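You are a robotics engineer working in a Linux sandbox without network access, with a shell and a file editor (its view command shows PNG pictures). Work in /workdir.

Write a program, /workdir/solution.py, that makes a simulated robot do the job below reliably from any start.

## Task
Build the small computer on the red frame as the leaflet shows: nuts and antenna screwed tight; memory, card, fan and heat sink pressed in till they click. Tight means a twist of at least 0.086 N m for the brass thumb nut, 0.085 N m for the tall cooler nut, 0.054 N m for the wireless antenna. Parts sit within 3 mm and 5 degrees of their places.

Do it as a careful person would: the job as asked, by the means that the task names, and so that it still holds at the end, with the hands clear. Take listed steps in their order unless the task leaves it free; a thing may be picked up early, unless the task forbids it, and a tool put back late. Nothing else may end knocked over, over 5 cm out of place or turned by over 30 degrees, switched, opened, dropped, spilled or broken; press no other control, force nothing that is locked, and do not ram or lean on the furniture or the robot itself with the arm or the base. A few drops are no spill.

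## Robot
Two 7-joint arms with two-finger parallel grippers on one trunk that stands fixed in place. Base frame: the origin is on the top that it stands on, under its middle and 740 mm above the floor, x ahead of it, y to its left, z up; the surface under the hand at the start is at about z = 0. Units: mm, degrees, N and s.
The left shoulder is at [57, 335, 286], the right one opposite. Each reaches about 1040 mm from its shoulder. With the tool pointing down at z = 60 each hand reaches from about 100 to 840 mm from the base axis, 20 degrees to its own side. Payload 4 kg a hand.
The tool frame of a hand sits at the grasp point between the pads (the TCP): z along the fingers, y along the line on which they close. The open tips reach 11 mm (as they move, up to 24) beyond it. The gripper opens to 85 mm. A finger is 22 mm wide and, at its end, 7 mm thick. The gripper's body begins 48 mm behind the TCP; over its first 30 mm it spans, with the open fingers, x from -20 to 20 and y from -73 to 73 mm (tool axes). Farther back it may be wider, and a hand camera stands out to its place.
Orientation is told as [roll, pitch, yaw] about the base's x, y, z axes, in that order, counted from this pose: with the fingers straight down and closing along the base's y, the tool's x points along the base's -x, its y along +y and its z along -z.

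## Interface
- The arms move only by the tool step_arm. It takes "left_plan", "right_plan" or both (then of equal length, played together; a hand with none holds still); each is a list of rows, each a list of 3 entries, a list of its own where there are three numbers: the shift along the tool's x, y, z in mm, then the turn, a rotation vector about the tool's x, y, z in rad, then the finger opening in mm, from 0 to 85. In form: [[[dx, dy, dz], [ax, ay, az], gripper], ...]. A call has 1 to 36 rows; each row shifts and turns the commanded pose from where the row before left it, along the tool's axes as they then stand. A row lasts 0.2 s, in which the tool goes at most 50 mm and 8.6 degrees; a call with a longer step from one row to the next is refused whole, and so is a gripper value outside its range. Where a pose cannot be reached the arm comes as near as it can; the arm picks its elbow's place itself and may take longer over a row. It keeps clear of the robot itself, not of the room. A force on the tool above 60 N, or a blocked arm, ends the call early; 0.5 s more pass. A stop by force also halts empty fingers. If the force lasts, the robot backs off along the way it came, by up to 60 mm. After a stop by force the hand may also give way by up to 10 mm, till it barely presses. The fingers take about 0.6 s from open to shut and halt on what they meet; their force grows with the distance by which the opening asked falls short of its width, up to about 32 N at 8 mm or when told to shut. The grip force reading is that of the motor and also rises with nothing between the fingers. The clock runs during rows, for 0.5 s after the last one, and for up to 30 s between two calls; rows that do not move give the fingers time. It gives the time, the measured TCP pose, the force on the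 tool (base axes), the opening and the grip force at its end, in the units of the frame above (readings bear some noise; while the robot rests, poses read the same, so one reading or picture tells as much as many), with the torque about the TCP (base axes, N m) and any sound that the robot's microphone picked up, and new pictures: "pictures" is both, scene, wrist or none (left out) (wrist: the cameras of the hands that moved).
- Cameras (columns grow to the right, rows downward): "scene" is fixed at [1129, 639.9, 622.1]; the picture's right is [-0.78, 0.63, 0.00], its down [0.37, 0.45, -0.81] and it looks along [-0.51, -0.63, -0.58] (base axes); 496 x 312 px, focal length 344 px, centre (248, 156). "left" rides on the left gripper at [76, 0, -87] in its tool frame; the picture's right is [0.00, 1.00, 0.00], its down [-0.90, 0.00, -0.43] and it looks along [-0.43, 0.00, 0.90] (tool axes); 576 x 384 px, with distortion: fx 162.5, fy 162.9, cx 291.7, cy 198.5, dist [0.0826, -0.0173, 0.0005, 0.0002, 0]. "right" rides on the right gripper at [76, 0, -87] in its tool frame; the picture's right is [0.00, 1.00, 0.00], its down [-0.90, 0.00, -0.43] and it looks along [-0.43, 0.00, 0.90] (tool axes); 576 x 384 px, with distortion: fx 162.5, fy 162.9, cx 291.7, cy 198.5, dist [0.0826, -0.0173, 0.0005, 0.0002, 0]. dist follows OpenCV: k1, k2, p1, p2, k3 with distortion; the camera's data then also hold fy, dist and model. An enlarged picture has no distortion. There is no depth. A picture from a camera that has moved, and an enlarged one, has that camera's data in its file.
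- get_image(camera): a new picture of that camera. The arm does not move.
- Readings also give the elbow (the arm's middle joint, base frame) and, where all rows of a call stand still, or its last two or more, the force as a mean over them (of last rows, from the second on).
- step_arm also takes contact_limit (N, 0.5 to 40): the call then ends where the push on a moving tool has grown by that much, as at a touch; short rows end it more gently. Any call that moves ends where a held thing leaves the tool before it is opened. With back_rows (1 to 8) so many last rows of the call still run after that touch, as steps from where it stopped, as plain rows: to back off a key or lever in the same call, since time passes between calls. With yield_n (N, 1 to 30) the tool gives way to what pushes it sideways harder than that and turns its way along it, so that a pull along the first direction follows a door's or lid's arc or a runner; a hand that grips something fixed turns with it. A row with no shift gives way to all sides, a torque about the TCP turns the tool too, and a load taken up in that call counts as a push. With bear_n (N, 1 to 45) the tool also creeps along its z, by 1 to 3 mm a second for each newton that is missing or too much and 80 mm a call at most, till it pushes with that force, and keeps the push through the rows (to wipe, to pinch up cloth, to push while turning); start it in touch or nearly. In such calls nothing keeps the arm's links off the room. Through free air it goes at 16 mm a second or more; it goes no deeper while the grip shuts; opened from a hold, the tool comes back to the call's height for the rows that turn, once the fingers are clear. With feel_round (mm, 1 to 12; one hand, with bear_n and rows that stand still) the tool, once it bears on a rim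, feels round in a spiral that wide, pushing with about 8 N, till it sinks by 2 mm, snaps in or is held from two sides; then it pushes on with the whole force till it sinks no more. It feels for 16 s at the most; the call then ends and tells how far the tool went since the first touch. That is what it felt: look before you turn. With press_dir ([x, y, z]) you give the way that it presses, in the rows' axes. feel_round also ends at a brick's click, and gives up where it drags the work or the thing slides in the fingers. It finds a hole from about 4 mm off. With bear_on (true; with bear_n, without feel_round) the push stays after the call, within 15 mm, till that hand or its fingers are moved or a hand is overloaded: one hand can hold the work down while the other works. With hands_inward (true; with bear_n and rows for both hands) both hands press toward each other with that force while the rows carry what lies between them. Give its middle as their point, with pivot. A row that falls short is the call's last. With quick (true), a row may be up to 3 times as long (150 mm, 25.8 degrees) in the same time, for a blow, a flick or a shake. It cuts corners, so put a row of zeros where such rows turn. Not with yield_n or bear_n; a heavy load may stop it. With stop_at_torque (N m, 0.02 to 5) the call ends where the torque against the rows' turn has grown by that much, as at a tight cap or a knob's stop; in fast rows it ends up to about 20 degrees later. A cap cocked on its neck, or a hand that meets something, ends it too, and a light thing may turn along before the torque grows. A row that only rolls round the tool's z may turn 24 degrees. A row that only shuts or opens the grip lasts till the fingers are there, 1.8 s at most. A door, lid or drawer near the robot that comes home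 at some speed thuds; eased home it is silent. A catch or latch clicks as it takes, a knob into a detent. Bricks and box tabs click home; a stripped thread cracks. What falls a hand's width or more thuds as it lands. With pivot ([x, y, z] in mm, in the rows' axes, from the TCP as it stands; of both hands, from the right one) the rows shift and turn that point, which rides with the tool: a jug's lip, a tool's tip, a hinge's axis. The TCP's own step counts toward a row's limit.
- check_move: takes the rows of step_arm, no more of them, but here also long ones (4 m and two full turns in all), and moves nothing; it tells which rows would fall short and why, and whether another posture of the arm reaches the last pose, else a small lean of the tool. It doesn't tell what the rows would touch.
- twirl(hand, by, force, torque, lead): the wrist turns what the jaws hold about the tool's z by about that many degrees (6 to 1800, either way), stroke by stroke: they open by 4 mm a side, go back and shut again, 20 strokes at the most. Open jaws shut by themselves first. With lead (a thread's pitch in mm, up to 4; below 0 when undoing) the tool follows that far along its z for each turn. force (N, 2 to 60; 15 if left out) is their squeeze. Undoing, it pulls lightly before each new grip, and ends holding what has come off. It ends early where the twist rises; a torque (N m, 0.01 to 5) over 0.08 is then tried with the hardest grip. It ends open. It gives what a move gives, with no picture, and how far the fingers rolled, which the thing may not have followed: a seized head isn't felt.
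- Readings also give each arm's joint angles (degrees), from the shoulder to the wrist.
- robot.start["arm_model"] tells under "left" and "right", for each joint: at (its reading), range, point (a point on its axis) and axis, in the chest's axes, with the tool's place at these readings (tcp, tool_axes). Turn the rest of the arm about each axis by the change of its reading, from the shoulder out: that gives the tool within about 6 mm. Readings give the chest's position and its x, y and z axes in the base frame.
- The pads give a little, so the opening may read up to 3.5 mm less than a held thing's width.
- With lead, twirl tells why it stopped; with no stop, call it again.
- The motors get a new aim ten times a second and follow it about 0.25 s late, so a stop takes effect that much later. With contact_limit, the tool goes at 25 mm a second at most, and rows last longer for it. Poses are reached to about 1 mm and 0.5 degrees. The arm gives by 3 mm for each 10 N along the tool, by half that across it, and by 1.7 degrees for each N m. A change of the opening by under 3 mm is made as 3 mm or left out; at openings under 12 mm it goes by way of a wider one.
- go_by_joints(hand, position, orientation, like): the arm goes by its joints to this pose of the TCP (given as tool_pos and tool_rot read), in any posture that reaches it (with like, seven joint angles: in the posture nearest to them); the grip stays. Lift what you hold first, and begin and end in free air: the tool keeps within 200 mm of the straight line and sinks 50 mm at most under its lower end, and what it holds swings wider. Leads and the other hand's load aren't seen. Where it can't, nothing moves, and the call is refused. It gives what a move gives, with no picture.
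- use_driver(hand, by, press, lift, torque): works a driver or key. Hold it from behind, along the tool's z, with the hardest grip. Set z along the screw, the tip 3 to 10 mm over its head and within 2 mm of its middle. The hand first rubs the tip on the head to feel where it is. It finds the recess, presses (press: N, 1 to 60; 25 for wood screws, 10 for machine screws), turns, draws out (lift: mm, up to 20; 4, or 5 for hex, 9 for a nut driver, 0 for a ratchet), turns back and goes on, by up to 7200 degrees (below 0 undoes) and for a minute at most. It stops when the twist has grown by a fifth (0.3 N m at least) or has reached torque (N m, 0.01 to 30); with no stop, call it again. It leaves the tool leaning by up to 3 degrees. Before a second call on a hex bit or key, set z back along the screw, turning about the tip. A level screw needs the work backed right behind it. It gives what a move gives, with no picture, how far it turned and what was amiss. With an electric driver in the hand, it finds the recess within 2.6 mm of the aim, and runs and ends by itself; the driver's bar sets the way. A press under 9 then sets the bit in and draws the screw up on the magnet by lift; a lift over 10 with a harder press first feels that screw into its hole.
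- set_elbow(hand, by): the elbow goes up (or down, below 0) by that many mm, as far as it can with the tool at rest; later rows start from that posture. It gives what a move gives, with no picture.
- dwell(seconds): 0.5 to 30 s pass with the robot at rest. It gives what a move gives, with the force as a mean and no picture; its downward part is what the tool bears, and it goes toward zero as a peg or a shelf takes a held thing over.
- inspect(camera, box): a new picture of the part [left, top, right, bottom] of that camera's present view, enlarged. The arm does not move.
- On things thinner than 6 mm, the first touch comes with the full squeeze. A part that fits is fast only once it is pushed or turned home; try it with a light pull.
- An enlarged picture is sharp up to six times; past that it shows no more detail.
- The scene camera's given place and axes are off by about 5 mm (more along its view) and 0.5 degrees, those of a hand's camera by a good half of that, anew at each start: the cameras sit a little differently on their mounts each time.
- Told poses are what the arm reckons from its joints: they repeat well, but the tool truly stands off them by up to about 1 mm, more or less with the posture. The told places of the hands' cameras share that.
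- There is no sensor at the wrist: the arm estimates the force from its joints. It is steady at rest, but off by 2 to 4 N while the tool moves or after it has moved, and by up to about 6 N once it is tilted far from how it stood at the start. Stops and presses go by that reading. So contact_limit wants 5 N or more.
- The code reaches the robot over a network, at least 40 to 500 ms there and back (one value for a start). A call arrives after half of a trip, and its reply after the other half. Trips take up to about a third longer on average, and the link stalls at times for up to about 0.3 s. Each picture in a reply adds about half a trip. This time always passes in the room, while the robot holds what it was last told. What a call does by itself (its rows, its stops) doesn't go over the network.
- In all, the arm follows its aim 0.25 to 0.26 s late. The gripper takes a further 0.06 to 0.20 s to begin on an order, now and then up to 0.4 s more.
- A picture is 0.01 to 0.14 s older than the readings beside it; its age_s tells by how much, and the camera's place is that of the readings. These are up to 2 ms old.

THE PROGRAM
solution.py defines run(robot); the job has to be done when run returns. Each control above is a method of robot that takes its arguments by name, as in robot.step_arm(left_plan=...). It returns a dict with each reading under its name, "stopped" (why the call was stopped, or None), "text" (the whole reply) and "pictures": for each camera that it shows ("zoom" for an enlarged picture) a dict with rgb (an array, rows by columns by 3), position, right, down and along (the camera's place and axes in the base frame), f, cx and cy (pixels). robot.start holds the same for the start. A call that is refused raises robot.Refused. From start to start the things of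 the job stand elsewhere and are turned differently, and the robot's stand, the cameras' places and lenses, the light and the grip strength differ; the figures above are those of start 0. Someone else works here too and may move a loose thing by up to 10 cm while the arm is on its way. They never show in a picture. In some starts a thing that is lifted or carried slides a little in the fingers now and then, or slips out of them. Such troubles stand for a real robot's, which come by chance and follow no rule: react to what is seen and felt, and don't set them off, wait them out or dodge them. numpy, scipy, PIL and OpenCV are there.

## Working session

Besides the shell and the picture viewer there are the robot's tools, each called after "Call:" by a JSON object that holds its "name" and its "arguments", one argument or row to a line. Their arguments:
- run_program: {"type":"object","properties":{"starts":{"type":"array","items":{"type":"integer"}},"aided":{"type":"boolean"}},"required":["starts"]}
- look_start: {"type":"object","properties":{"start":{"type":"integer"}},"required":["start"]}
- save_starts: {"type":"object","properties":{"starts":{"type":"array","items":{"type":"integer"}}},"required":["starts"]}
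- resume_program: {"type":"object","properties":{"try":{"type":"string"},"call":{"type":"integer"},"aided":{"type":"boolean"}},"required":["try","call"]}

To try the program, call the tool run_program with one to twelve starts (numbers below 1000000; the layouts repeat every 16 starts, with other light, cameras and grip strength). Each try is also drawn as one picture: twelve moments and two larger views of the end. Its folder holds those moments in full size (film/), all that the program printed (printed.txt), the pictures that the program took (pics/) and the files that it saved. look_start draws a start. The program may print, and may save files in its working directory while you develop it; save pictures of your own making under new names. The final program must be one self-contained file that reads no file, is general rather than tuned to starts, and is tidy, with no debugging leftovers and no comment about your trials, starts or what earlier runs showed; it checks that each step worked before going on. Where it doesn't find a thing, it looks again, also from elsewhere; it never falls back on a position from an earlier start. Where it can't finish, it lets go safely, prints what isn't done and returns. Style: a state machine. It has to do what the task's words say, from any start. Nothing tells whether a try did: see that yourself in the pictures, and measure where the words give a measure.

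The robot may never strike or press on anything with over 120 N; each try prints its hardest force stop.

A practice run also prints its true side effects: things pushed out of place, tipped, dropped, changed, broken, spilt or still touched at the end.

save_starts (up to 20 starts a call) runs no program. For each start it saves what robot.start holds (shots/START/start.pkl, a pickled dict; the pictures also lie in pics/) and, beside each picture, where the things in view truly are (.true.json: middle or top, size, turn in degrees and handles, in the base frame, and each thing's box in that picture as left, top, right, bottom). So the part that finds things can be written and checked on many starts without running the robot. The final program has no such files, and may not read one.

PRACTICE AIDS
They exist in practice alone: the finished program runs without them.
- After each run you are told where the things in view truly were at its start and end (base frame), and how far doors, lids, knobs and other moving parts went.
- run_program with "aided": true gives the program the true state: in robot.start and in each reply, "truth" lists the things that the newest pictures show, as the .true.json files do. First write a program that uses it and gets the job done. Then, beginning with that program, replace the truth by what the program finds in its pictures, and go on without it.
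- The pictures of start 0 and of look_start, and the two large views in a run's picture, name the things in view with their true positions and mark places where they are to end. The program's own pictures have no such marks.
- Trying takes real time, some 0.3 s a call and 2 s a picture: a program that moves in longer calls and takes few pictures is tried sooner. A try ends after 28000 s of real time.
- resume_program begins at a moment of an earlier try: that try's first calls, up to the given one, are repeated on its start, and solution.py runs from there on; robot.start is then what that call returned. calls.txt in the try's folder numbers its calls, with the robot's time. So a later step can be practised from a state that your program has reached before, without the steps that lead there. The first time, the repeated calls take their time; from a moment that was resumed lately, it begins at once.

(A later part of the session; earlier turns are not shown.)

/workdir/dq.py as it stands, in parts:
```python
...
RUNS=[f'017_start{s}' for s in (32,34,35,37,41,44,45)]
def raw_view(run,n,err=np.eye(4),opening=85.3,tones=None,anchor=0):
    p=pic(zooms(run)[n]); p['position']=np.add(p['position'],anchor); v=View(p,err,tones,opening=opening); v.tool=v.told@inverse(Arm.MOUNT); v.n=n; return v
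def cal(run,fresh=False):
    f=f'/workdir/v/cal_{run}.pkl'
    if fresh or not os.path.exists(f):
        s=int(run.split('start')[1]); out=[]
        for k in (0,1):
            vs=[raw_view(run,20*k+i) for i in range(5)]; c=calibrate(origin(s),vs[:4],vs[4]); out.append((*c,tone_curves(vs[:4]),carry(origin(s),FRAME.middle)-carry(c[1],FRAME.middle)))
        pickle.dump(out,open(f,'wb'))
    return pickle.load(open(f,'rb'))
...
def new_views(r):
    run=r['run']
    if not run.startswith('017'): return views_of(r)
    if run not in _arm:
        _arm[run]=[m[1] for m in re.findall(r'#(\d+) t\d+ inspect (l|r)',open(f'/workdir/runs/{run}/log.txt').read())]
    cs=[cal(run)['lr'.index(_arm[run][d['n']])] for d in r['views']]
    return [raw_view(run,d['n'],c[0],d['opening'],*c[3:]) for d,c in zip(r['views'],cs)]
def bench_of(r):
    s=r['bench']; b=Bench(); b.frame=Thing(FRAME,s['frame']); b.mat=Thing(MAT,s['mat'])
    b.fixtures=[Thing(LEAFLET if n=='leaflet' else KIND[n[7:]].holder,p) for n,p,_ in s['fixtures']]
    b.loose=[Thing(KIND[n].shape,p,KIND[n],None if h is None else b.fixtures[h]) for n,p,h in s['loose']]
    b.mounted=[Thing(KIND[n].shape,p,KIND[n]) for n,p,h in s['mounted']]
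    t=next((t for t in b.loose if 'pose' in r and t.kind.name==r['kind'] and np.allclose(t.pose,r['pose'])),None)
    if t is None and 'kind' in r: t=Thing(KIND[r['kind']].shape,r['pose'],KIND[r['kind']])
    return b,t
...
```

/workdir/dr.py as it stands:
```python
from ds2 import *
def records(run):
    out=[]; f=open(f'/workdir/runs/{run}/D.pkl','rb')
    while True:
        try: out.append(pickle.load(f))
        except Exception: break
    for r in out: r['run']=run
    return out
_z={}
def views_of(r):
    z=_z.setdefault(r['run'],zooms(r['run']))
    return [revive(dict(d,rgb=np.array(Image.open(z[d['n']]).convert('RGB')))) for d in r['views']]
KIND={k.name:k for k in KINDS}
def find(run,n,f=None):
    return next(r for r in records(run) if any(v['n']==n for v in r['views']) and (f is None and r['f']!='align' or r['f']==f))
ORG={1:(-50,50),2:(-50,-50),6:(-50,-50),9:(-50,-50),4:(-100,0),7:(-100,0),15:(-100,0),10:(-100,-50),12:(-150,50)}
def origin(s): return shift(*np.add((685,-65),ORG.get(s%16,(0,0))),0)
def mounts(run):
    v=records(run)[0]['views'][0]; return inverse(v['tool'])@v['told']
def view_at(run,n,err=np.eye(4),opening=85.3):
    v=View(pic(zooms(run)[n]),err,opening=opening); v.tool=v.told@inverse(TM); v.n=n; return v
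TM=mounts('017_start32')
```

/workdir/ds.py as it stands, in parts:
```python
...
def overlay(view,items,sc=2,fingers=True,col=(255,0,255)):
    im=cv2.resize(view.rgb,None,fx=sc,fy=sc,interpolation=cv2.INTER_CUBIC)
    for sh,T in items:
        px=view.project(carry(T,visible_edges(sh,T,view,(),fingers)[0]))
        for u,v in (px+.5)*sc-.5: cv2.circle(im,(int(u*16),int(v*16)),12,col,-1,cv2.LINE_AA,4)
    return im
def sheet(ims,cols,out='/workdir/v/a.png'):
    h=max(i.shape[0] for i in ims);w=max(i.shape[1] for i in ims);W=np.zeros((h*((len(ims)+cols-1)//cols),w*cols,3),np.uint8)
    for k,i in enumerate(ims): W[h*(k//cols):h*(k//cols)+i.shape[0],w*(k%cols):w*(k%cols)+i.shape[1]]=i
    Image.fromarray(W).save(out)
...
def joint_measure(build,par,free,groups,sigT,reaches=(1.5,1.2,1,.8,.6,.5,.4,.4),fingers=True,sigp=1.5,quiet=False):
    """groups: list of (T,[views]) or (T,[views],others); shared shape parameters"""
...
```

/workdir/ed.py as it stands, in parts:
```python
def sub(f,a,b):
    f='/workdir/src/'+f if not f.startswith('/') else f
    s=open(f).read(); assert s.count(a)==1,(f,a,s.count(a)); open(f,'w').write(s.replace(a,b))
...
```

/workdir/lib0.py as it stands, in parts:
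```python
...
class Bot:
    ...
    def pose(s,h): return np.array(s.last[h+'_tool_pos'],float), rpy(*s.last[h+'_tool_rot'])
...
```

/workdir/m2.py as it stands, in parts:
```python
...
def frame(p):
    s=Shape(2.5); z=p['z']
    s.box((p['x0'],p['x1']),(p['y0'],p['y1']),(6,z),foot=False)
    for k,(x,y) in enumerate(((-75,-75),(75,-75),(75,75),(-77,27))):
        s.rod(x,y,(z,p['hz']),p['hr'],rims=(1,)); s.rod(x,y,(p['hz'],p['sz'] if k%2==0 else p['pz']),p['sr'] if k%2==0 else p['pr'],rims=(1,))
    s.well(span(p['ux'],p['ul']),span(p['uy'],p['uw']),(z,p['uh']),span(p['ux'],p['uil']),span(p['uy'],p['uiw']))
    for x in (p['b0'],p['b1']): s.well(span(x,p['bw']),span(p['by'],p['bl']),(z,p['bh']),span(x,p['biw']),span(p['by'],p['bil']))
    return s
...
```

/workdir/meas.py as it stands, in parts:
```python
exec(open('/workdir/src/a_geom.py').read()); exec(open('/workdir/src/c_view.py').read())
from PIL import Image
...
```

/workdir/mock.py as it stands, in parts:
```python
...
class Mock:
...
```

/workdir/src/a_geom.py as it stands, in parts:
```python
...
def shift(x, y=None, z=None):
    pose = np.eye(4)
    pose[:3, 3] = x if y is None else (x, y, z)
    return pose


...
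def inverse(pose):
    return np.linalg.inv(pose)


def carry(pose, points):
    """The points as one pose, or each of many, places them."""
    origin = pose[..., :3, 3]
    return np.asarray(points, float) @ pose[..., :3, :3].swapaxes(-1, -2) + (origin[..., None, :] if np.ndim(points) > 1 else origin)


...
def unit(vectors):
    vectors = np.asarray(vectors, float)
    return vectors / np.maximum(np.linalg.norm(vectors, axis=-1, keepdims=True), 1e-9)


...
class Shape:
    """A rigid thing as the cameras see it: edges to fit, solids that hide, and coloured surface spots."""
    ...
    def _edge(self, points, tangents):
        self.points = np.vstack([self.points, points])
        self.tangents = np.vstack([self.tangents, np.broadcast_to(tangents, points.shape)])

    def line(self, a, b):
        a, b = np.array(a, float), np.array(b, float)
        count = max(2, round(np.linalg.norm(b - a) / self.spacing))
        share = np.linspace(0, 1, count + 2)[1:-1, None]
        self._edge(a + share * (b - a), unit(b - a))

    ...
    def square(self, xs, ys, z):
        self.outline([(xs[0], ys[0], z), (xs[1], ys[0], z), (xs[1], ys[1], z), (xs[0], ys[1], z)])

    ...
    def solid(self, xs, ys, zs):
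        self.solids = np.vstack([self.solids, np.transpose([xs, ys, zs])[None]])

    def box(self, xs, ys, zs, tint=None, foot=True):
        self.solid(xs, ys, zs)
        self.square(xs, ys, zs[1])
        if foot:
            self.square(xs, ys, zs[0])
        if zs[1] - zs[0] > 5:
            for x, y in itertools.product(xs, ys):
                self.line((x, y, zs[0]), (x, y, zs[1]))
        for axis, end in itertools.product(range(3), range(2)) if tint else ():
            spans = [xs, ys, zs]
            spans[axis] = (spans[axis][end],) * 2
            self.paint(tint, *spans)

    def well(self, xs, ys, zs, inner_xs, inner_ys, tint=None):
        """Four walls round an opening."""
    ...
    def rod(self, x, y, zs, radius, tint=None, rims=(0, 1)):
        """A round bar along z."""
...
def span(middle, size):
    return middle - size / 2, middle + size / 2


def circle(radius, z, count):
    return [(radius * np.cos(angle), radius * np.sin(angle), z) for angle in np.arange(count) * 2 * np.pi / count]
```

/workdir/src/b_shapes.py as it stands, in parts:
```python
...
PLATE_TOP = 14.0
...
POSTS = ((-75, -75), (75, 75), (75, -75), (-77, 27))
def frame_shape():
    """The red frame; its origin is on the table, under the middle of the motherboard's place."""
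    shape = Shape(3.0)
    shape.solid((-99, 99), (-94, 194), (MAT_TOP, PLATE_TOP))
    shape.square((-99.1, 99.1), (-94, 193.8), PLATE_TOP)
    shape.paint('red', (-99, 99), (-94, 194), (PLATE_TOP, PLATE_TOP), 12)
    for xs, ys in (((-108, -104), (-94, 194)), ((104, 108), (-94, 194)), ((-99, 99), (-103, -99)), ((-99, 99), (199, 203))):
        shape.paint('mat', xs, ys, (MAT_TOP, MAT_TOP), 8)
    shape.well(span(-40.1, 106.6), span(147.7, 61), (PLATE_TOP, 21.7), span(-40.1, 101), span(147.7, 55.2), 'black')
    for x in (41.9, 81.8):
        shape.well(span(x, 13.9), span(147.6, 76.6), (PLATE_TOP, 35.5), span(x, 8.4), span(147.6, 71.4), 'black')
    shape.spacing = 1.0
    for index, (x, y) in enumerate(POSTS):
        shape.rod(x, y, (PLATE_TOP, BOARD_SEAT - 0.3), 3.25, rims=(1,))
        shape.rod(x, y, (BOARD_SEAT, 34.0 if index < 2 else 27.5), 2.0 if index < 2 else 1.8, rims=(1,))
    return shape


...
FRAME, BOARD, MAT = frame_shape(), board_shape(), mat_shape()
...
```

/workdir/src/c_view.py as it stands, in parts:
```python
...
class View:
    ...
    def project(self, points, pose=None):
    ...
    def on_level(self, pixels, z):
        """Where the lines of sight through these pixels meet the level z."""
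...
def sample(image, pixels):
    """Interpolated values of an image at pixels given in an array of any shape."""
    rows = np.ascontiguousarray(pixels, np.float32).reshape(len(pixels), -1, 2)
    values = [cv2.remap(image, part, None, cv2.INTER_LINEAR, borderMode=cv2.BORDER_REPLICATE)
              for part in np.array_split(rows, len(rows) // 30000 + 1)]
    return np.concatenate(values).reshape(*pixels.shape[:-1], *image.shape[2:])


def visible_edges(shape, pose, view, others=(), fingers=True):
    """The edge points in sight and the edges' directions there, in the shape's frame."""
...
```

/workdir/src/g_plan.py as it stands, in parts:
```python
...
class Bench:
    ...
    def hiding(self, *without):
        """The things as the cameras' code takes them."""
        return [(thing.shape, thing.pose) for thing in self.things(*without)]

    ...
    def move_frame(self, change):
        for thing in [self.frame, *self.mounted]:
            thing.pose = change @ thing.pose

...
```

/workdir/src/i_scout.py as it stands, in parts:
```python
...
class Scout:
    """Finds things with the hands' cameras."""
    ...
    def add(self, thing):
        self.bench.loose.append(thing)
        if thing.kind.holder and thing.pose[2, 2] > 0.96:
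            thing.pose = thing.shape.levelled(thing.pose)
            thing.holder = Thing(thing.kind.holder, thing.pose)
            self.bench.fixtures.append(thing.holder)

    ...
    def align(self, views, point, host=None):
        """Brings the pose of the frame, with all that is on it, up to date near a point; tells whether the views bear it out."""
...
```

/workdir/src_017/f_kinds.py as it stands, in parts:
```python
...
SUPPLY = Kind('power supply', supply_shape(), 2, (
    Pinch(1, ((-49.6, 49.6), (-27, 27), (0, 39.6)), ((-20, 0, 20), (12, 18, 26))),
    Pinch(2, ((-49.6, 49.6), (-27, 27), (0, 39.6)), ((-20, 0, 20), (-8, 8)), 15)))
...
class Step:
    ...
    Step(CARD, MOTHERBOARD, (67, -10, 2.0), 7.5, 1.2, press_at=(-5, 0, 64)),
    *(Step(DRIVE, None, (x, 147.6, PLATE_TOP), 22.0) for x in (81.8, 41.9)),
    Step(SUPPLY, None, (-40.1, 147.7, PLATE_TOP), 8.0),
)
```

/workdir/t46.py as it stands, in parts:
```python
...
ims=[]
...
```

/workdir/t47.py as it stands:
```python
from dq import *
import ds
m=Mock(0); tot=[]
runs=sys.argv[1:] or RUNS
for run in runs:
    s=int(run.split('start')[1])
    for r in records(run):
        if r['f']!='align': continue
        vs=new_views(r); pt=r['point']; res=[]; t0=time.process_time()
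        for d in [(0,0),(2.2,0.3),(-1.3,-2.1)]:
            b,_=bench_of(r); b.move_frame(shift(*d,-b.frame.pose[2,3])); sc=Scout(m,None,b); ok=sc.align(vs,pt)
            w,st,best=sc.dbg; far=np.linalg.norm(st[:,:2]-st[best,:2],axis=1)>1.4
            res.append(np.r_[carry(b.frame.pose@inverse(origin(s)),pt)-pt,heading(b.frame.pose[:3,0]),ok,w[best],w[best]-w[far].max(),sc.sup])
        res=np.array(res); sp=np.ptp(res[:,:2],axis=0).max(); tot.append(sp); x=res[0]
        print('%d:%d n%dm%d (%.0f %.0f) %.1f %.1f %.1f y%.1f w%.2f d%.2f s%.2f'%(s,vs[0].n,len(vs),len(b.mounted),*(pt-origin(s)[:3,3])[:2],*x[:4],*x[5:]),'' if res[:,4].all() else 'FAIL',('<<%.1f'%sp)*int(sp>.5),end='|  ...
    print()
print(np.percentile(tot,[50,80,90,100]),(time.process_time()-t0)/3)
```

```bash
cd /workdir && cat t46.py; cat > t48.py <<'EOF'
from dq import *
m=Mock(0); ims=[]
for a in sys.argv[1:]:
    s,n=map(int,a.split(':')); run=f'017_start{s}'
    r=next(r for r in records(run) if r['f']=='align' and r['views'][0]['n']==n)
    vs=new_views(r); b,_=bench_of(r); b.move_frame(shift(0,0,-b.frame.pose[2,3])); sc=Scout(m,None,b); sc.align(vs,r['point'])
    v=vs[0]; im=overlay(v,[(b.frame.shape,b.frame.pose)],2); c=v.project(r['point'][None]+10*Z)[0]*2
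    x0=int(np.clip(c[0]-390,0,im.shape[1]-780)); y0=int(np.clip(c[1]-260,0,im.shape[0]-520)); im=im[y0:y0+520,x0:x0+780]
    ims.append(np.uint8(255*(im/255)**.6))
sheet(ims,2)
EOF
OMP_NUM_THREADS=1 python3 t48.py 44:57 44:89 37:81 37:74
```

```text
from dq import *
ims=[]
for a in sys.argv[2:]:
    s,n=map(int,a.split(':')); run=f'017_start{s}'; r=find(run,n,'align'); v=[v for v in new_views(r) if v.n==n][0]
    ims.append(overlay(v,[(FRAME,origin(s))],float(sys.argv[1])))
sheet(ims,int(1750//(576*float(sys.argv[1]))))
```

View /workdir/v/a.png

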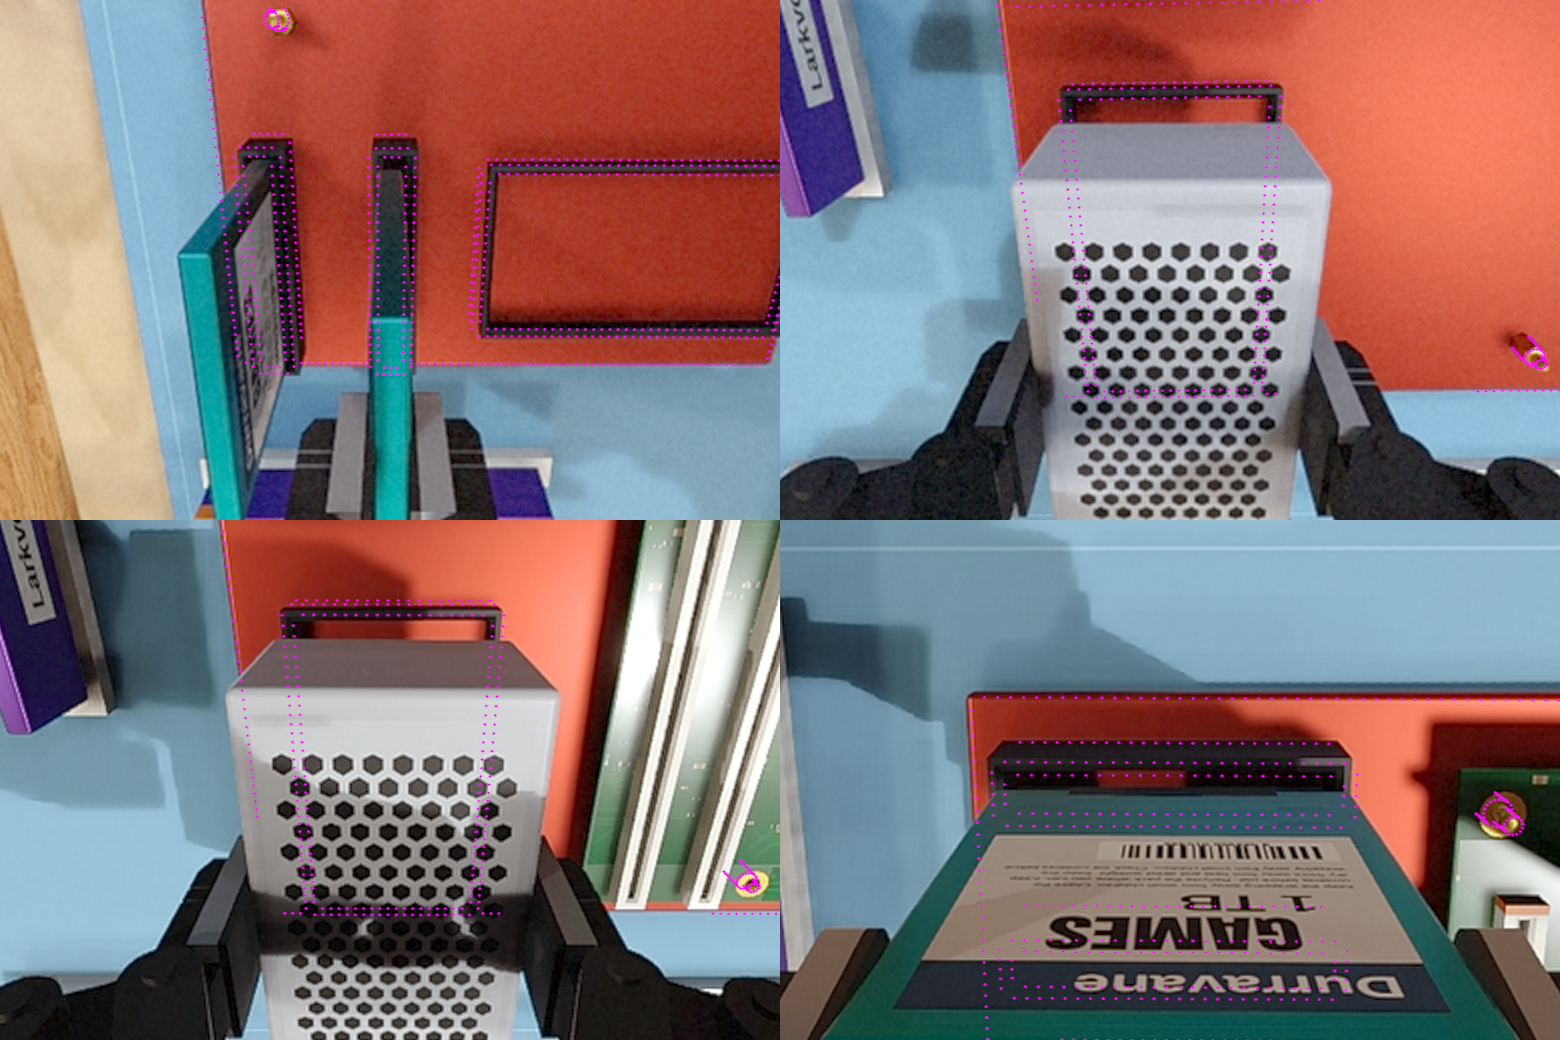

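```bash
cd /workdir && sed -n 40,60p ds.py; cat > t49.py <<'EOF'
from dq import *
# orthophoto of the bays at a level, from several views
m=Mock(0); ims=[]
z=float(sys.argv[1])
for a in sys.argv[2:]:
    s,n=map(int,a.split(':')); run=f'017_start{s}'
    r=next(r for r in records(run) if r['f']=='align' and any(v['n']==n for v in r['views']))
    vs=new_views(r); b,_=bench_of(r); b.move_frame(shift(0,0,-b.frame.pose[2,3])); sc=Scout(m,None,b); sc.align(vs,r['point'])
    v=[v for v in vs if v.n==n][0]; S=4
    xs,ys=np.meshgrid(np.arange(-105,105,1/S),np.arange(200,100,-1/S)); P=carry(b.frame.pose,np.dstack([xs,ys,xs*0+z]).reshape(-1,3))
    im=sample(v.rgb,v.project(P).reshape(*xs.shape,2)); im=np.uint8(255*(im/255)**.55)
    for x in range(-100,101,10): cv2.line(im,((x+105)*S,0),((x+105)*S,8),(255,255,0)); cv2.putText(im,str(x),((x+105)*S-10,20),0,.35,(255,255,0))
    for y in range(110,200,10): cv2.line(im,(0,(200-y)*S),(8,(200-y)*S),(255,255,0)); cv2.putText(im,str(y),(10,(200-y)*S+4),0,.35,(255,255,0))
    pts=visible_edges(FRAME,b.frame.pose,v)[0]; q=carry(inverse(b.frame.pose),v.on_level(v.project(carry(b.frame.pose,pts)),z))
    for x,y,_ in q: cv2.circle(im,(int((x+105)*S*16),int((200-y)*S*16)),14,(0,255,255),-1,cv2.LINE_AA,4)
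    print(a,carry(inverse(b.frame.pose),v.eye)); ims.append(im)
sheet(ims,2)
EOF
OMP_NUM_THREADS=1 python3 t49.py 14 44:57 44:50 44:51 44:58 44:59 37:76
```

```text
                px=v.project(pl[keep]); al=unit(v.project(carry(T,P[keep]+.1*Tn[keep]))-px); nn=al[:,::-1]*(1,-1)
                lim=max(1.5,reach*v.scale(pl[keep].mean(0))); m,w=match_edges(v,px,nn,lim)
                j=np.zeros((keep.sum(),N))
                for a in range(6): j[:,n+6*gi+a]=((v.project(carry(nudged(T,np.eye(6)[a]*1e-3),P[keep]))-px)*nn).sum(1)/1e-3
                for a,s in enumerate(alt):
                    Q=s.edges(eye)[0]
                    if len(Q)==len(P): j[:,a]=((v.project(carry(T,Q[keep]))-px)*nn).sum(1)/1e-3
                J.append(j);M.append(m);W.append(w**2);L.append(np.full(len(m),lim))
        J,M,W,L=map(np.concatenate,(J,M,W,L)); st=np.zeros(N); pr=acc.copy(); pr[:n]=0
        for _ in range(6):
            tr=.3*W/(1+((M-J@st)/(.4*L))**2)**2
            st=np.linalg.solve(J.T@(J*tr[:,None])+np.diag(sig**-2),J.T@(tr*M)-pr/sig**2)
        acc+=st
        for k,d in zip(free,st): par[k]+=d
        Ts=[nudged(T,st[n+6*i:n+6*i+6]) for i,T in enumerate(Ts)]
    if not quiet: print('support %.2f'%np.mean((abs(M)<.8*L)&(W>.15)),{k:round(float(par[k]),2) for k in free})
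    return par,Ts
44:57 [ 42.64  67.62 238.22]
44:50 [116.87  85.33 291.62]
44:51 [117.61 207.69 290.56]
44:58 [ 28.97  79.44 305.42]
44:59 [108.34 122.92 306.36]
37:76 [100.18  98.29 289.84]
```

View /workdir/v/a.png

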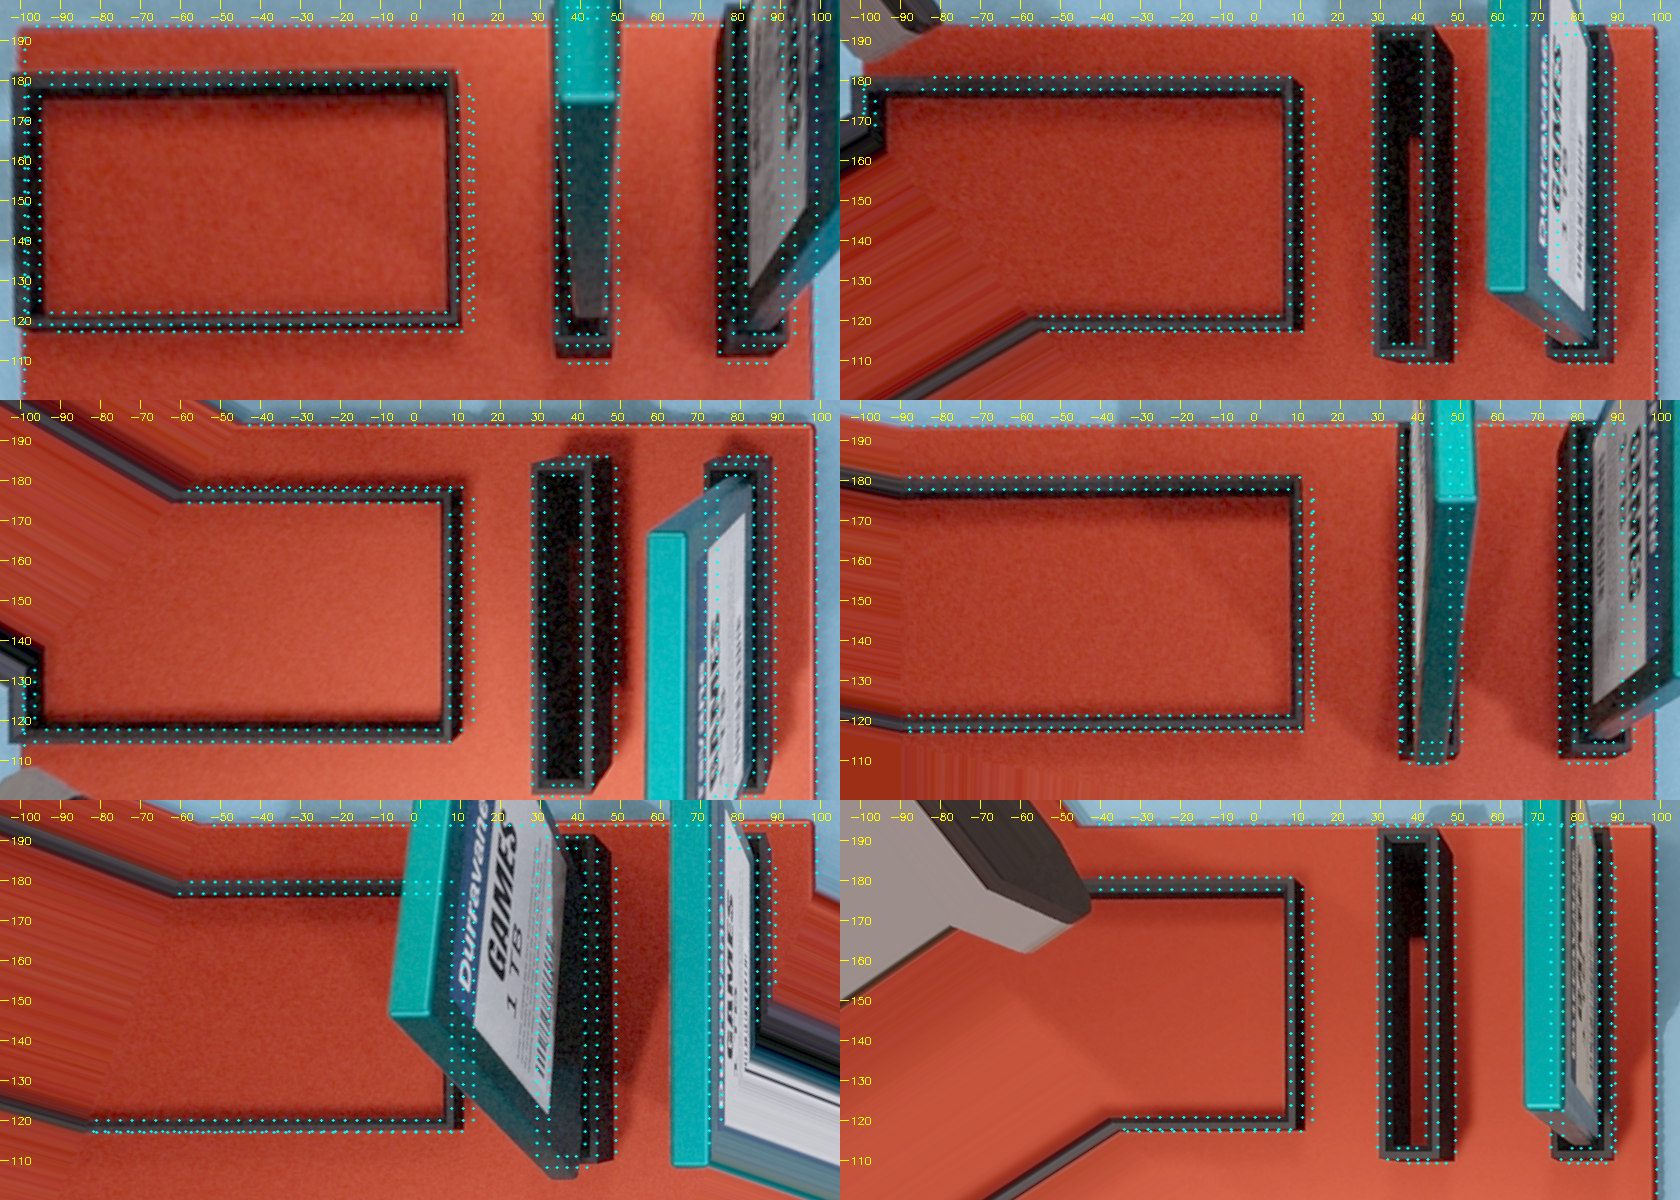

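```bash
cd /workdir && cat > t50.py <<'EOF'
from dq import *
def wl(sh,xs,ys,zs,ix,iy):
    for wall in (((xs[0],ix[0]),ys),((ix[1],xs[1]),ys),(xs,(ys[0],iy[0])),(xs,(iy[1],ys[1]))): sh.solid(*wall,zs)
    for a,b,z,n in((xs,ys,zs[0],0),(xs,ys,zs[1],0),(ix,iy,zs[0],0),(ix,iy,zs[1],0)):
        C=np.array([(a[0],b[0],z),(a[1],b[0],z),(a[1],b[1],z),(a[0],b[1],z)],float)
        for k in range(4):
            A,B=C[k],C[(k+1)%4]; c=int(np.linalg.norm(B-A)//12*4+3) if 0 else (24 if (k%2==0)==(xs[1]-xs[0]>50) else (16 if xs[1]-xs[0]>50 else 4))
            sh._edge(A+np.linspace(0,1,c+2)[1:-1,None]*(B-A),unit(B-A))
def build(p):
    sh=Shape(3.); sh.solid((-99,99),(-94,194),(6,14))
    C=np.array([(-p['px'],p['py0'],14),(p['px'],p['py0'],14),(p['px'],p['py1'],14),(-p['px'],p['py1'],14)],float)
    for k in range(4): A,B=C[k],C[(k+1)%4]; sh._edge(A+np.linspace(0,1,70)[1:-1,None]*(B-A),unit(B-A))
    wl(sh,(p['wx0'],p['wx1']),(p['wy0'],p['wy1']),(14,p['wz']),(p['wi0'],p['wi1']),(p['wj0'],p['wj1']))
    for k in 'ab': wl(sh,span(p[k],p['bw']),(p['by0'],p['by1']),(14,p['bz']),span(p[k],p['bi']),(p['bj0'],p['bj1']))
    sh.spacing=1.
    for i,(x,y) in enumerate(POSTS):
        x+=p['x%d'%i]; y+=p['y%d'%i]
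        sh.rod(x,y,(14,23.7),3.25,rims=(1,)); sh.rod(x,y,(24,34. if i<2 else 27.5),2. if i<2 else 1.8,rims=(1,))
    return sh
par=dict(px=99.1,py0=-94,py1=193.8,wx0=-95,wx1=11,wy0=117.5,wy1=178,wz=22,wi0=-92,wi1=8,wj0=120.5,wj1=175,a=41.9,b=81.8,bw=13.9,bi=8.4,by0=110,by1=186,bj0=113,bj1=183,bz=35.5,**{c+str(i):0. for c in 'xy' for i in range(4)})
free=[k for k in par if k not in('x0','y0','x1','y1')]
groups=[]
for run in RUNS:
    s=int(run.split('start')[1])
    for k,c in enumerate(cal(run)):
        for i in range(4): groups.append((c[1],[raw_view(run,20*k+i,c[0])]))
for sel in (groups[:24],groups[24:]):
    p,Ts=joint_measure(build,par,free,sel,(.4,.4,.3,.03,.03,.1),reaches=(1.2,1,.8,.7,.6,.5,.5))
EOF
OMP_NUM_THREADS=1 python3 t50.py
```

```text
support 0.88 {'px': 99.15, 'py0': -94.0, 'py1': 193.89, 'wx0': -95.32, 'wx1': 11.81, 'wy0': 117.33, 'wy1': 179.08, 'wz': 20.51, 'wi0': -92.47, 'wi1': 8.84, 'wj0': 120.24, 'wj1': 175.48, 'a': 42.21, 'b': 82.32, 'bw': 14.01, 'bi': 7.8, 'by0': 109.43, 'by1': 186.47, 'bj0': 111.18, 'bj1': 182.77, 'bz': 33.39, 'x2': -0.16, 'x3': 0.26, 'y2': 0.06, 'y3': -0.08}
support 0.87 {'px': 99.17, 'py0': -94.0, 'py1': 193.94, 'wx0': -95.21, 'wx1': 11.81, 'wy0': 117.38, 'wy1': 178.89, 'wz': 21.03, 'wi0': -92.49, 'wi1': 8.8, 'wj0': 120.17, 'wj1': 175.47, 'a': 42.09, 'b': 82.09, 'bw': 13.89, 'bi': 8.26, 'by0': 109.38, 'by1': 186.28, 'bj0': 111.09, 'bj1': 182.63, 'bz': 33.89, 'x2': -0.13, 'x3': 0.17, 'y2': 0.03, 'y3': 0.01}
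```

```bash
cd /workdir; python3 - <<'EOF'
from dq import *
for run in ('017_start37','017_start44'):
    s=int(run.split('start')[1]); seen=set()
    for r in records(run):
        for t in r['truth']:
            c=np.array(t['centre'])-origin(s)[:3,3]
            if abs(c[0])<100 and -95<c[1]<195 and any(k in t['name'] for k in('power','drive','mother')) and t['foot_top_z'][0]<26:
                key=(t['name'],*c.tolist(),t['yaw'],t['tilt'],*t['foot_top_z'])
                if key not in seen: seen.add(key); print(s,key,t['size'])
EOF
```

```text
37 ('mini motherboard', 1.0, -1.0, 44.0, 90.0, 0, 24.0, 63.0) [170.0, 170.0, 39.0]
37 ('mini motherboard', -1.0, -1.0, 44.0, 90.0, 0, 24.0, 63.0) [170.0, 170.0, 39.0]
37 ('mini motherboard', 0.0, -1.0, 44.0, 90.0, 0, 24.0, 63.0) [170.0, 170.0, 39.0]
37 ('storage drive', 82.0, 148.0, 64.0, 90.0, 0, 14.0, 114.0) [70.0, 7.0, 100.0]
37 ('small power supply', -40.0, 148.0, 38.0, 90.0, 5, 14.0, 62.0) [54.0, 100.0, 40.0]
37 ('small power supply', -43.0, 147.0, 34.0, 90.0, 0, 14.0, 54.0) [54.0, 100.0, 40.0]
44 ('storage drive', 82.0, 148.0, 64.0, 89.0, 0, 14.0, 114.0) [70.0, 7.0, 100.0]
44 ('storage drive', 82.0, 147.0, 64.0, 89.0, 0, 14.0, 114.0) [70.0, 7.0, 100.0]
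44 ('storage drive', 42.0, 154.0, 72.0, 90.0, 18, 14.0, 131.0) [70.0, 7.0, 100.0]
44 ('storage drive', 41.0, 154.0, 72.0, 89.0, 18, 14.0, 131.0) [70.0, 7.0, 100.0]
44 ('storage drive', 43.0, 157.0, 72.0, 90.0, 17, 14.0, 130.0) [70.0, 7.0, 100.0]
44 ('small power supply', -39.0, 148.0, 38.0, 90.0, 5, 14.0, 62.0) [54.0, 100.0, 40.0]
44 ('small power supply', -40.0, 148.0, 38.0, 90.0, 5, 14.0, 62.0) [54.0, 100.0, 40.0]
44 ('small power supply', -41.0, 149.0, 34.0, 90.0, 0, 14.0, 54.0) [54.0, 100.0, 40.0]
44 ('mini motherboard', 1.0, -1.0, 44.0, 90.0, 0, 24.0, 63.0) [170.0, 170.0, 39.0]
```

```bash
cd /workdir && python3 - <<'EOF'
s=open('t50.py').read()
s=s.replace("wl(sh,(p['wx0'],p['wx1']),(p['wy0'],p['wy1']),(14,p['wz']),(p['wi0'],p['wi1']),(p['wj0'],p['wj1']))","wl(sh,span(p['wx'],100+p['wo']),span(p['wy'],54+p['wo']),(14,p['wz']),span(p['wx'],100+p['wi']),span(p['wy'],54+p['wi']))")
s=s.replace("wl(sh,span(p[k],p['bw']),(p['by0'],p['by1']),(14,p['bz']),span(p[k],p['bi']),(p['bj0'],p['bj1']))","wl(sh,span(p[k],7+p['bo']),span(p['by'],70+p['bo']),(14,p['bz']),span(p[k],7+p['bi']),span(p['by'],70+p['bi']))")
i=s.index('par=dict'); j=s.index('**{c')
s=s[:i]+"par=dict(px=99.1,py0=-94,py1=194,wx=-42,wy=148,wo=7.2,wi=1.2,wz=22,a=42,b=82,by=148,bo=7.2,bi=1.2,bz=35,"+s[j:]
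s=s.replace("for sel in (groups[:24],groups[24:]):","""ex=[]
for run in RUNS:
    for r in records(run):
        if r['f']=='align' and r['point'][1]-origin(int(run[9:]))[1,3]>40 and len(r['views'])+(abs(r['point'][1]-origin(int(run[9:]))[1,3]-50)<5)==2:
            b,_=bench_of(r); b.move_frame(shift(0,0,-b.frame.pose[2,3])); vs=new_views(r); Scout(Mock(0),None,b).align(vs,r['point'])
            ex+=[(b.frame.pose,[v],b.hiding(b.frame)) for v in vs]
print(len(ex))
for sel in (groups[:24],groups[24:],ex):""")
open('t51.py','w').write(s)
EOF
OMP_NUM_THREADS=1 python3 t51.py
```

```text
41
support 0.87 {'px': 99.15, 'py0': -94.01, 'py1': 193.89, 'wx': -41.79, 'wy': 147.92, 'wo': 7.25, 'wi': 1.25, 'wz': 20.45, 'a': 42.27, 'b': 82.37, 'by': 147.83, 'bo': 7.03, 'bi': 0.49, 'bz': 33.27, 'x2': -0.15, 'x3': 0.27, 'y2': 0.05, 'y3': -0.08}
support 0.86 {'px': 99.16, 'py0': -94.0, 'py1': 193.93, 'wx': -41.85, 'wy': 147.86, 'wo': 7.12, 'wi': 1.51, 'wz': 21.73, 'a': 42.09, 'b': 82.09, 'by': 147.78, 'bo': 6.88, 'bi': 1.26, 'bz': 33.88, 'x2': -0.14, 'x3': 0.17, 'y2': 0.03, 'y3': 0.01}
support 0.82 {'px': 99.18, 'py0': -94.01, 'py1': 194.12, 'wx': -41.79, 'wy': 147.96, 'wo': 7.23, 'wi': 1.1, 'wz': 20.8, 'a': 42.09, 'b': 82.02, 'by': 148.13, 'bo': 6.96, 'bi': 1.06, 'bz': 33.66, 'x2': -0.31, 'x3': 0.21, 'y2': 0.14, 'y3': 0.37}
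```

```bash
cd /workdir && cat > e1.py <<'EOF'
from ed import *
sub('a_geom.py','''        self.square(xs, ys, zs[1])
        self.square(xs, ys, zs[0])
        self.square(inner_xs, inner_ys, zs[1])
''','''        for z in zs:
            self.square(xs, ys, z)
            self.square(inner_xs, inner_ys, z)
''')
sub('b_shapes.py','''(-94, 193.8), PLATE_TOP)''','''(-94, 194), PLATE_TOP)''')
sub('b_shapes.py','''    shape.well(span(-40.1, 106.6), span(147.7, 61), (PLATE_TOP, 21.7), span(-40.1, 101), span(147.7, 55.2), 'black')
    for x in (41.9, 81.8):
        shape.well(span(x, 13.9), span(147.6, 76.6), (PLATE_TOP, 35.5), span(x, 8.4), span(147.6, 71.4), 'black')
''','''    shape.well(span(-42, 107.2), span(148, 61.2), (PLATE_TOP, 21.5), span(-42, 101.2), span(148, 55.2), 'black')
    for x in (42, 82):
        shape.well(span(x, 14), span(148, 77), (PLATE_TOP, 34), span(x, 8.1), span(148, 71.1), 'black')
''')
sub('f_kinds.py','''(x, 147.6, PLATE_TOP), 22.0) for x in (81.8, 41.9)),
    Step(SUPPLY, None, (-40.1, 147.7, PLATE_TOP), 8.0),''','''(x, 148, PLATE_TOP), 21.0) for x in (82, 42)),
    Step(SUPPLY, None, (-42, 148, PLATE_TOP), 8.0),''')
EOF
PYTHONPATH=/workdir python3 e1.py; export OMP_NUM_THREADS=1; python3 dq.py | tail -14;  (python3 t47.py 017_start37 > v/o1.txt 2>&1 &) ; python3 t47.py 017_start44; sleep 3; cat v/o1.txt; python3 t49.py 14 44:57 44:50 44:51 37:76
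```

```text
017_start32 err [ 0.21 -3.09 -3.07 -0.05 -0.07 0.06] frame [ 0.41 0.59 0.22 0.06 -0.06 0.08] 0.85
017_start32 err [ 2.49 -1.58 -5.61 0.07 -0.18 0.31] frame [-0.91 0.59 -0.82 -0.01 0.01 -0. ] 0.90
017_start34 err [-0.38 1.71 -0.12 0.02 0.27 -0.4 ] frame [ 0.15 1.09 -0.24 -0.08 0.02 0.24] 0.87
017_start34 err [-0.75 -2.69 2.98 -0.04 -0.11 -0.06] frame [ 0.08 -0.33 -1.86 -0.11 0. -0.17] 0.87
017_start35 err [-1.95 2.13 -0.12 -0.16 0.03 -0.03] frame [-0.49 -0.65 -0.35 -0.06 -0.03 -0.04] 0.86
017_start35 err [ 5.1 -0.5 0.91 0.11 -0.12 0.24] frame [-0.15 -0.4 -0.5 -0.05 -0.03 -0.12] 0.88
017_start37 err [-0.42 1.45 2.86 -0.17 0.12 -0.1 ] frame [ 0.75 -0.08 0.86 0.05 -0.07 0.01] 0.86
017_start37 err [ 1.01 2.27 0.04 -0.02 0.33 -0.4 ] frame [-0.48 0.07 -0.84 0.09 -0.12 -0.07] 0.84
017_start41 err [ 0.57 -2.75 -7.86 0.3 0.2 -0.13] frame [-0.22 0.36 -0.97 -0.02 0.08 0.22] 0.88
017_start41 err [-0.12 -2.2 -3.04 -0.04 0.24 -0.3 ] frame [-0.05 0.74 -0.54 0.05 -0.09 -0.06] 0.87
017_start44 err [ 0.31 -1.44 -5.98 -0.19 -0.32 0.18] frame [-0.28 -0.03 0.32 -0.02 -0.04 -0.15] 0.88
017_start44 err [ 1.66 -0.37 -2.96 -0.16 -0.49 0.23] frame [-0.25 -1.81 -0.42 -0.14 -0.01 -0.16] 0.90
017_start45 err [-2.18 1.69 0.99 -0.16 0.14 -0.01] frame [ 0.2 -0.12 0.37 0.06 -0. -0.05] 0.83
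017_start45 err [-1.26 -1.66 3.11 -0.19 0.09 -0.17] frame [-1.05 -1.46 -1.1 0.04 0.11 0.3 ] 0.87
44:48 n1m0 (82 146) 0.2 0.1 0.1 y-0.2 w0.30 d0.06 s0.89  | 44:49 n1m0 (82 148) 0.1 0.2 -0.0 y-0.2 w0.37 d0.08 s0.91  | 44:50 n2m0 (82 147) -0.1 0.2 0.2 y-0.2 w0.38 d0.12 s0.85  | 44:56 n1m1 (42 148) 0.4 0.2 -0.0 y-0.2 w0.24 d0.09 s0.81  <<1.0| 44:57 n1m1 (43 148) 1.1 -0.8 0.0 y-0.7 w0.25 d0.06 s0.74  <<0.9| 44:58 n2m1 (44 149) 1.2 -0.2 -0.3 y-0.6 w0.25 d0.13 s0.60  | 44:60 n1m1 (1 51) 0.5 0.1 0.1 y-0.3 w0.07 d0.03 s0.82  | 44:65 n1m1 (43 148) 0.8 0.1 -0.1 y-0.2 w0.24 d0.11 s0.78  <<1.0| 44:66 n1m1 (44 148) 1.3 -0.9 0.0 y-0.7 w0.23 d0.04 s0.71  <<0.8| 44:67 n2m1 (41 149) 1.0 -0.5 -0.4 y-0.6 w0.24 d0.14 s0.58  | 44:69 n1m1 (1 50) 0.8 -0.4 0.1 y-0.3 w0.10 d0.03 s0.84  | 44:74 n1m1 (43 147) 0.6 -0.0 -0.0 y-0.2 w0.23 d0.11 s0.81  | 44:75 n1m1 (44 148) 0.5 -0.2 -0.0 y-0.2 w0.24 d0.13 s0.78  | 44:80 n1m1 (-37 148) 0.6 0.3 -0.4 y-0.2 w0.34 d0.21 s0.87  | 44:81 n1m1 (-39 148) 0.5 0.2 -0.4 y-0.2 w0.37 d0.22 s0.83  | 44:82 n2m1 (-40 148) 0.5 0.3 -0.4 y-0.2 w0.34 d0.21 s0.73  | 44:84 n1m1 (-1 50) 0.6 0.0 0.0 y-0.4 w0.10 d0.05 s0.87  | 44:89 n1m1 (-39 148) 0.6 0.1 -0.4 y-0.2 w0.41 d0.21 s0.89  | 44:90 n1m1 (-39 148) 0.6 0.1 -0.3 y-0.2 w0.39 d0.24 s0.88  | 44:91 n2m1 (-39 148) 0.5 0.0 -0.2 y-0.2 w0.37 d0.22 s0.76  | 44:93 n1m1 (0 50) 0.7 -0.3 0.1 y-0.3 w0.09 d0.03 s0.86  | 44:98 n1m1 (-39 148) 0.5 0.2 -0.4 y-0.2 w0.37 d0.18 s0.89  | 44:99 n1m1 (-39 148) 0.5 0.3 -0.4 y-0.2 w0.29 d0.15 s0.81  | 44:100 n2m1 (-41 148) 0.6 0.1 -0.2 y-0.2 w0.35 d0.23 s0.73  | 44:106 n1m1 (-0 0) 1.2 -0.5 0.1 y-0.2 w0.18 d0.09 s0.77  | 44:107 n1m1 (0 -1) 1.0 -0.5 0.1 y-0.2 w0.27 d0.08 s0.82  | 44:108 n2m1 (-0 -1) 0.3 -0.4 0.1 y-0.2 w0.26 d0.09 s0.79  | 44:118 n1m2 (67 -13) 0.1 0.0 0.3 y-0.2 w0.25 d0.05 s0.81  | 44:119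 n1m2 (67 -13) -0.1 0.2 0.3 y-0.2 w0.22 d0.07 s0.84  | 
[0.07 0.19 0.81 0.98] 0.34520922866666837
37:44 n1m0 (-1 0) 0.7 -0.9 -0.1 y0.1 w0.22 d0.09 s0.78  | 37:45 n1m0 (-0 -1) -0.4 -0.0 -0.4 y-0.2 w0.26 d0.09 s0.75  <<0.9| 37:46 n2m0 (0 -1) 0.2 -0.1 -0.1 y0.0 w0.29 d0.11 s0.74  | 37:53 n1m1 (67 -11) 0.5 -0.4 -0.1 y0.1 w0.19 d0.05 s0.88  | 37:54 n1m1 (68 -11) 0.1 -0.4 -0.2 y0.0 w0.26 d0.06 s0.86  | 37:55 n2m1 (66 -9) -1.2 -1.1 0.0 y-0.1 w0.45 d0.18 s0.81  | 37:63 n1m2 (-32 -76) -0.9 -0.6 0.1 y-0.1 w0.37 d0.15 s0.80  | 37:64 n1m2 (-30 -75) -0.9 -0.7 -0.1 y-0.0 w0.33 d0.18 s0.78  | 37:65 n2m2 (-30 -75) -0.9 -0.9 -0.3 y-0.0 w0.60 d0.40 s0.82  | 37:67 n1m2 (-31 -75) -0.8 -0.8 -0.1 y0.0 w0.71 d0.48 s0.86  | 37:73 n1m3 (81 147) 0.0 -1.0 0.1 y-0.5 w0.15 d0.12 s0.74  | 37:74 n1m3 (82 147) -0.3 -0.6 0.3 y-0.2 w0.16 d0.15 s0.55  <<0.7| 37:75 n2m3 (82 147) 0.1 -0.6 0.0 y-0.3 w0.29 d0.12 s0.67  | 37:81 n1m4 (-39 148) -0.1 0.0 0.4 y-0.2 w0.20 d0.08 s0.79  | 37:82 n1m4 (-40 148) 0.0 -0.5 0.2 y-0.1 w0.26 d0.13 s0.82  | 37:83 n2m4 (-39 148) -0.2 -0.3 0.4 y-0.1 w0.36 d0.14 s0.80  | 37:85 n1m4 (0 50) -1.1 -0.4 0.0 y-0.2 w0.15 d0.03 s0.90  | 37:90 n1m4 (-40 147) -0.2 -0.5 0.3 y-0.3 w0.20 d0.05 s0.79  | 37:91 n1m4 (-40 148) -0.2 -0.6 0.3 y0.1 w0.20 d0.05 s0.77  | 37:92 n2m4 (-41 147) 0.1 -0.4 -0.0 y0.0 w0.36 d0.23 s0.72  | 37:98 n1m5 (-12 46) -0.7 -0.7 -0.0 y-0.4 w0.31 d0.09 s0.80  | 37:99 n1m5 (-12 45) -1.2 -0.7 0.2 y-0.4 w0.30 d0.09 s0.78  | 
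[0.04 0.13 0.39 0.92] 0.5914671746666661
44:57 [ 43.01  67.83 238.17]
44:50 [117.51  85.67 291.56]
44:51 [118.24 208.   290.5 ]
37:76 [100.59  98.49 290.43]
```

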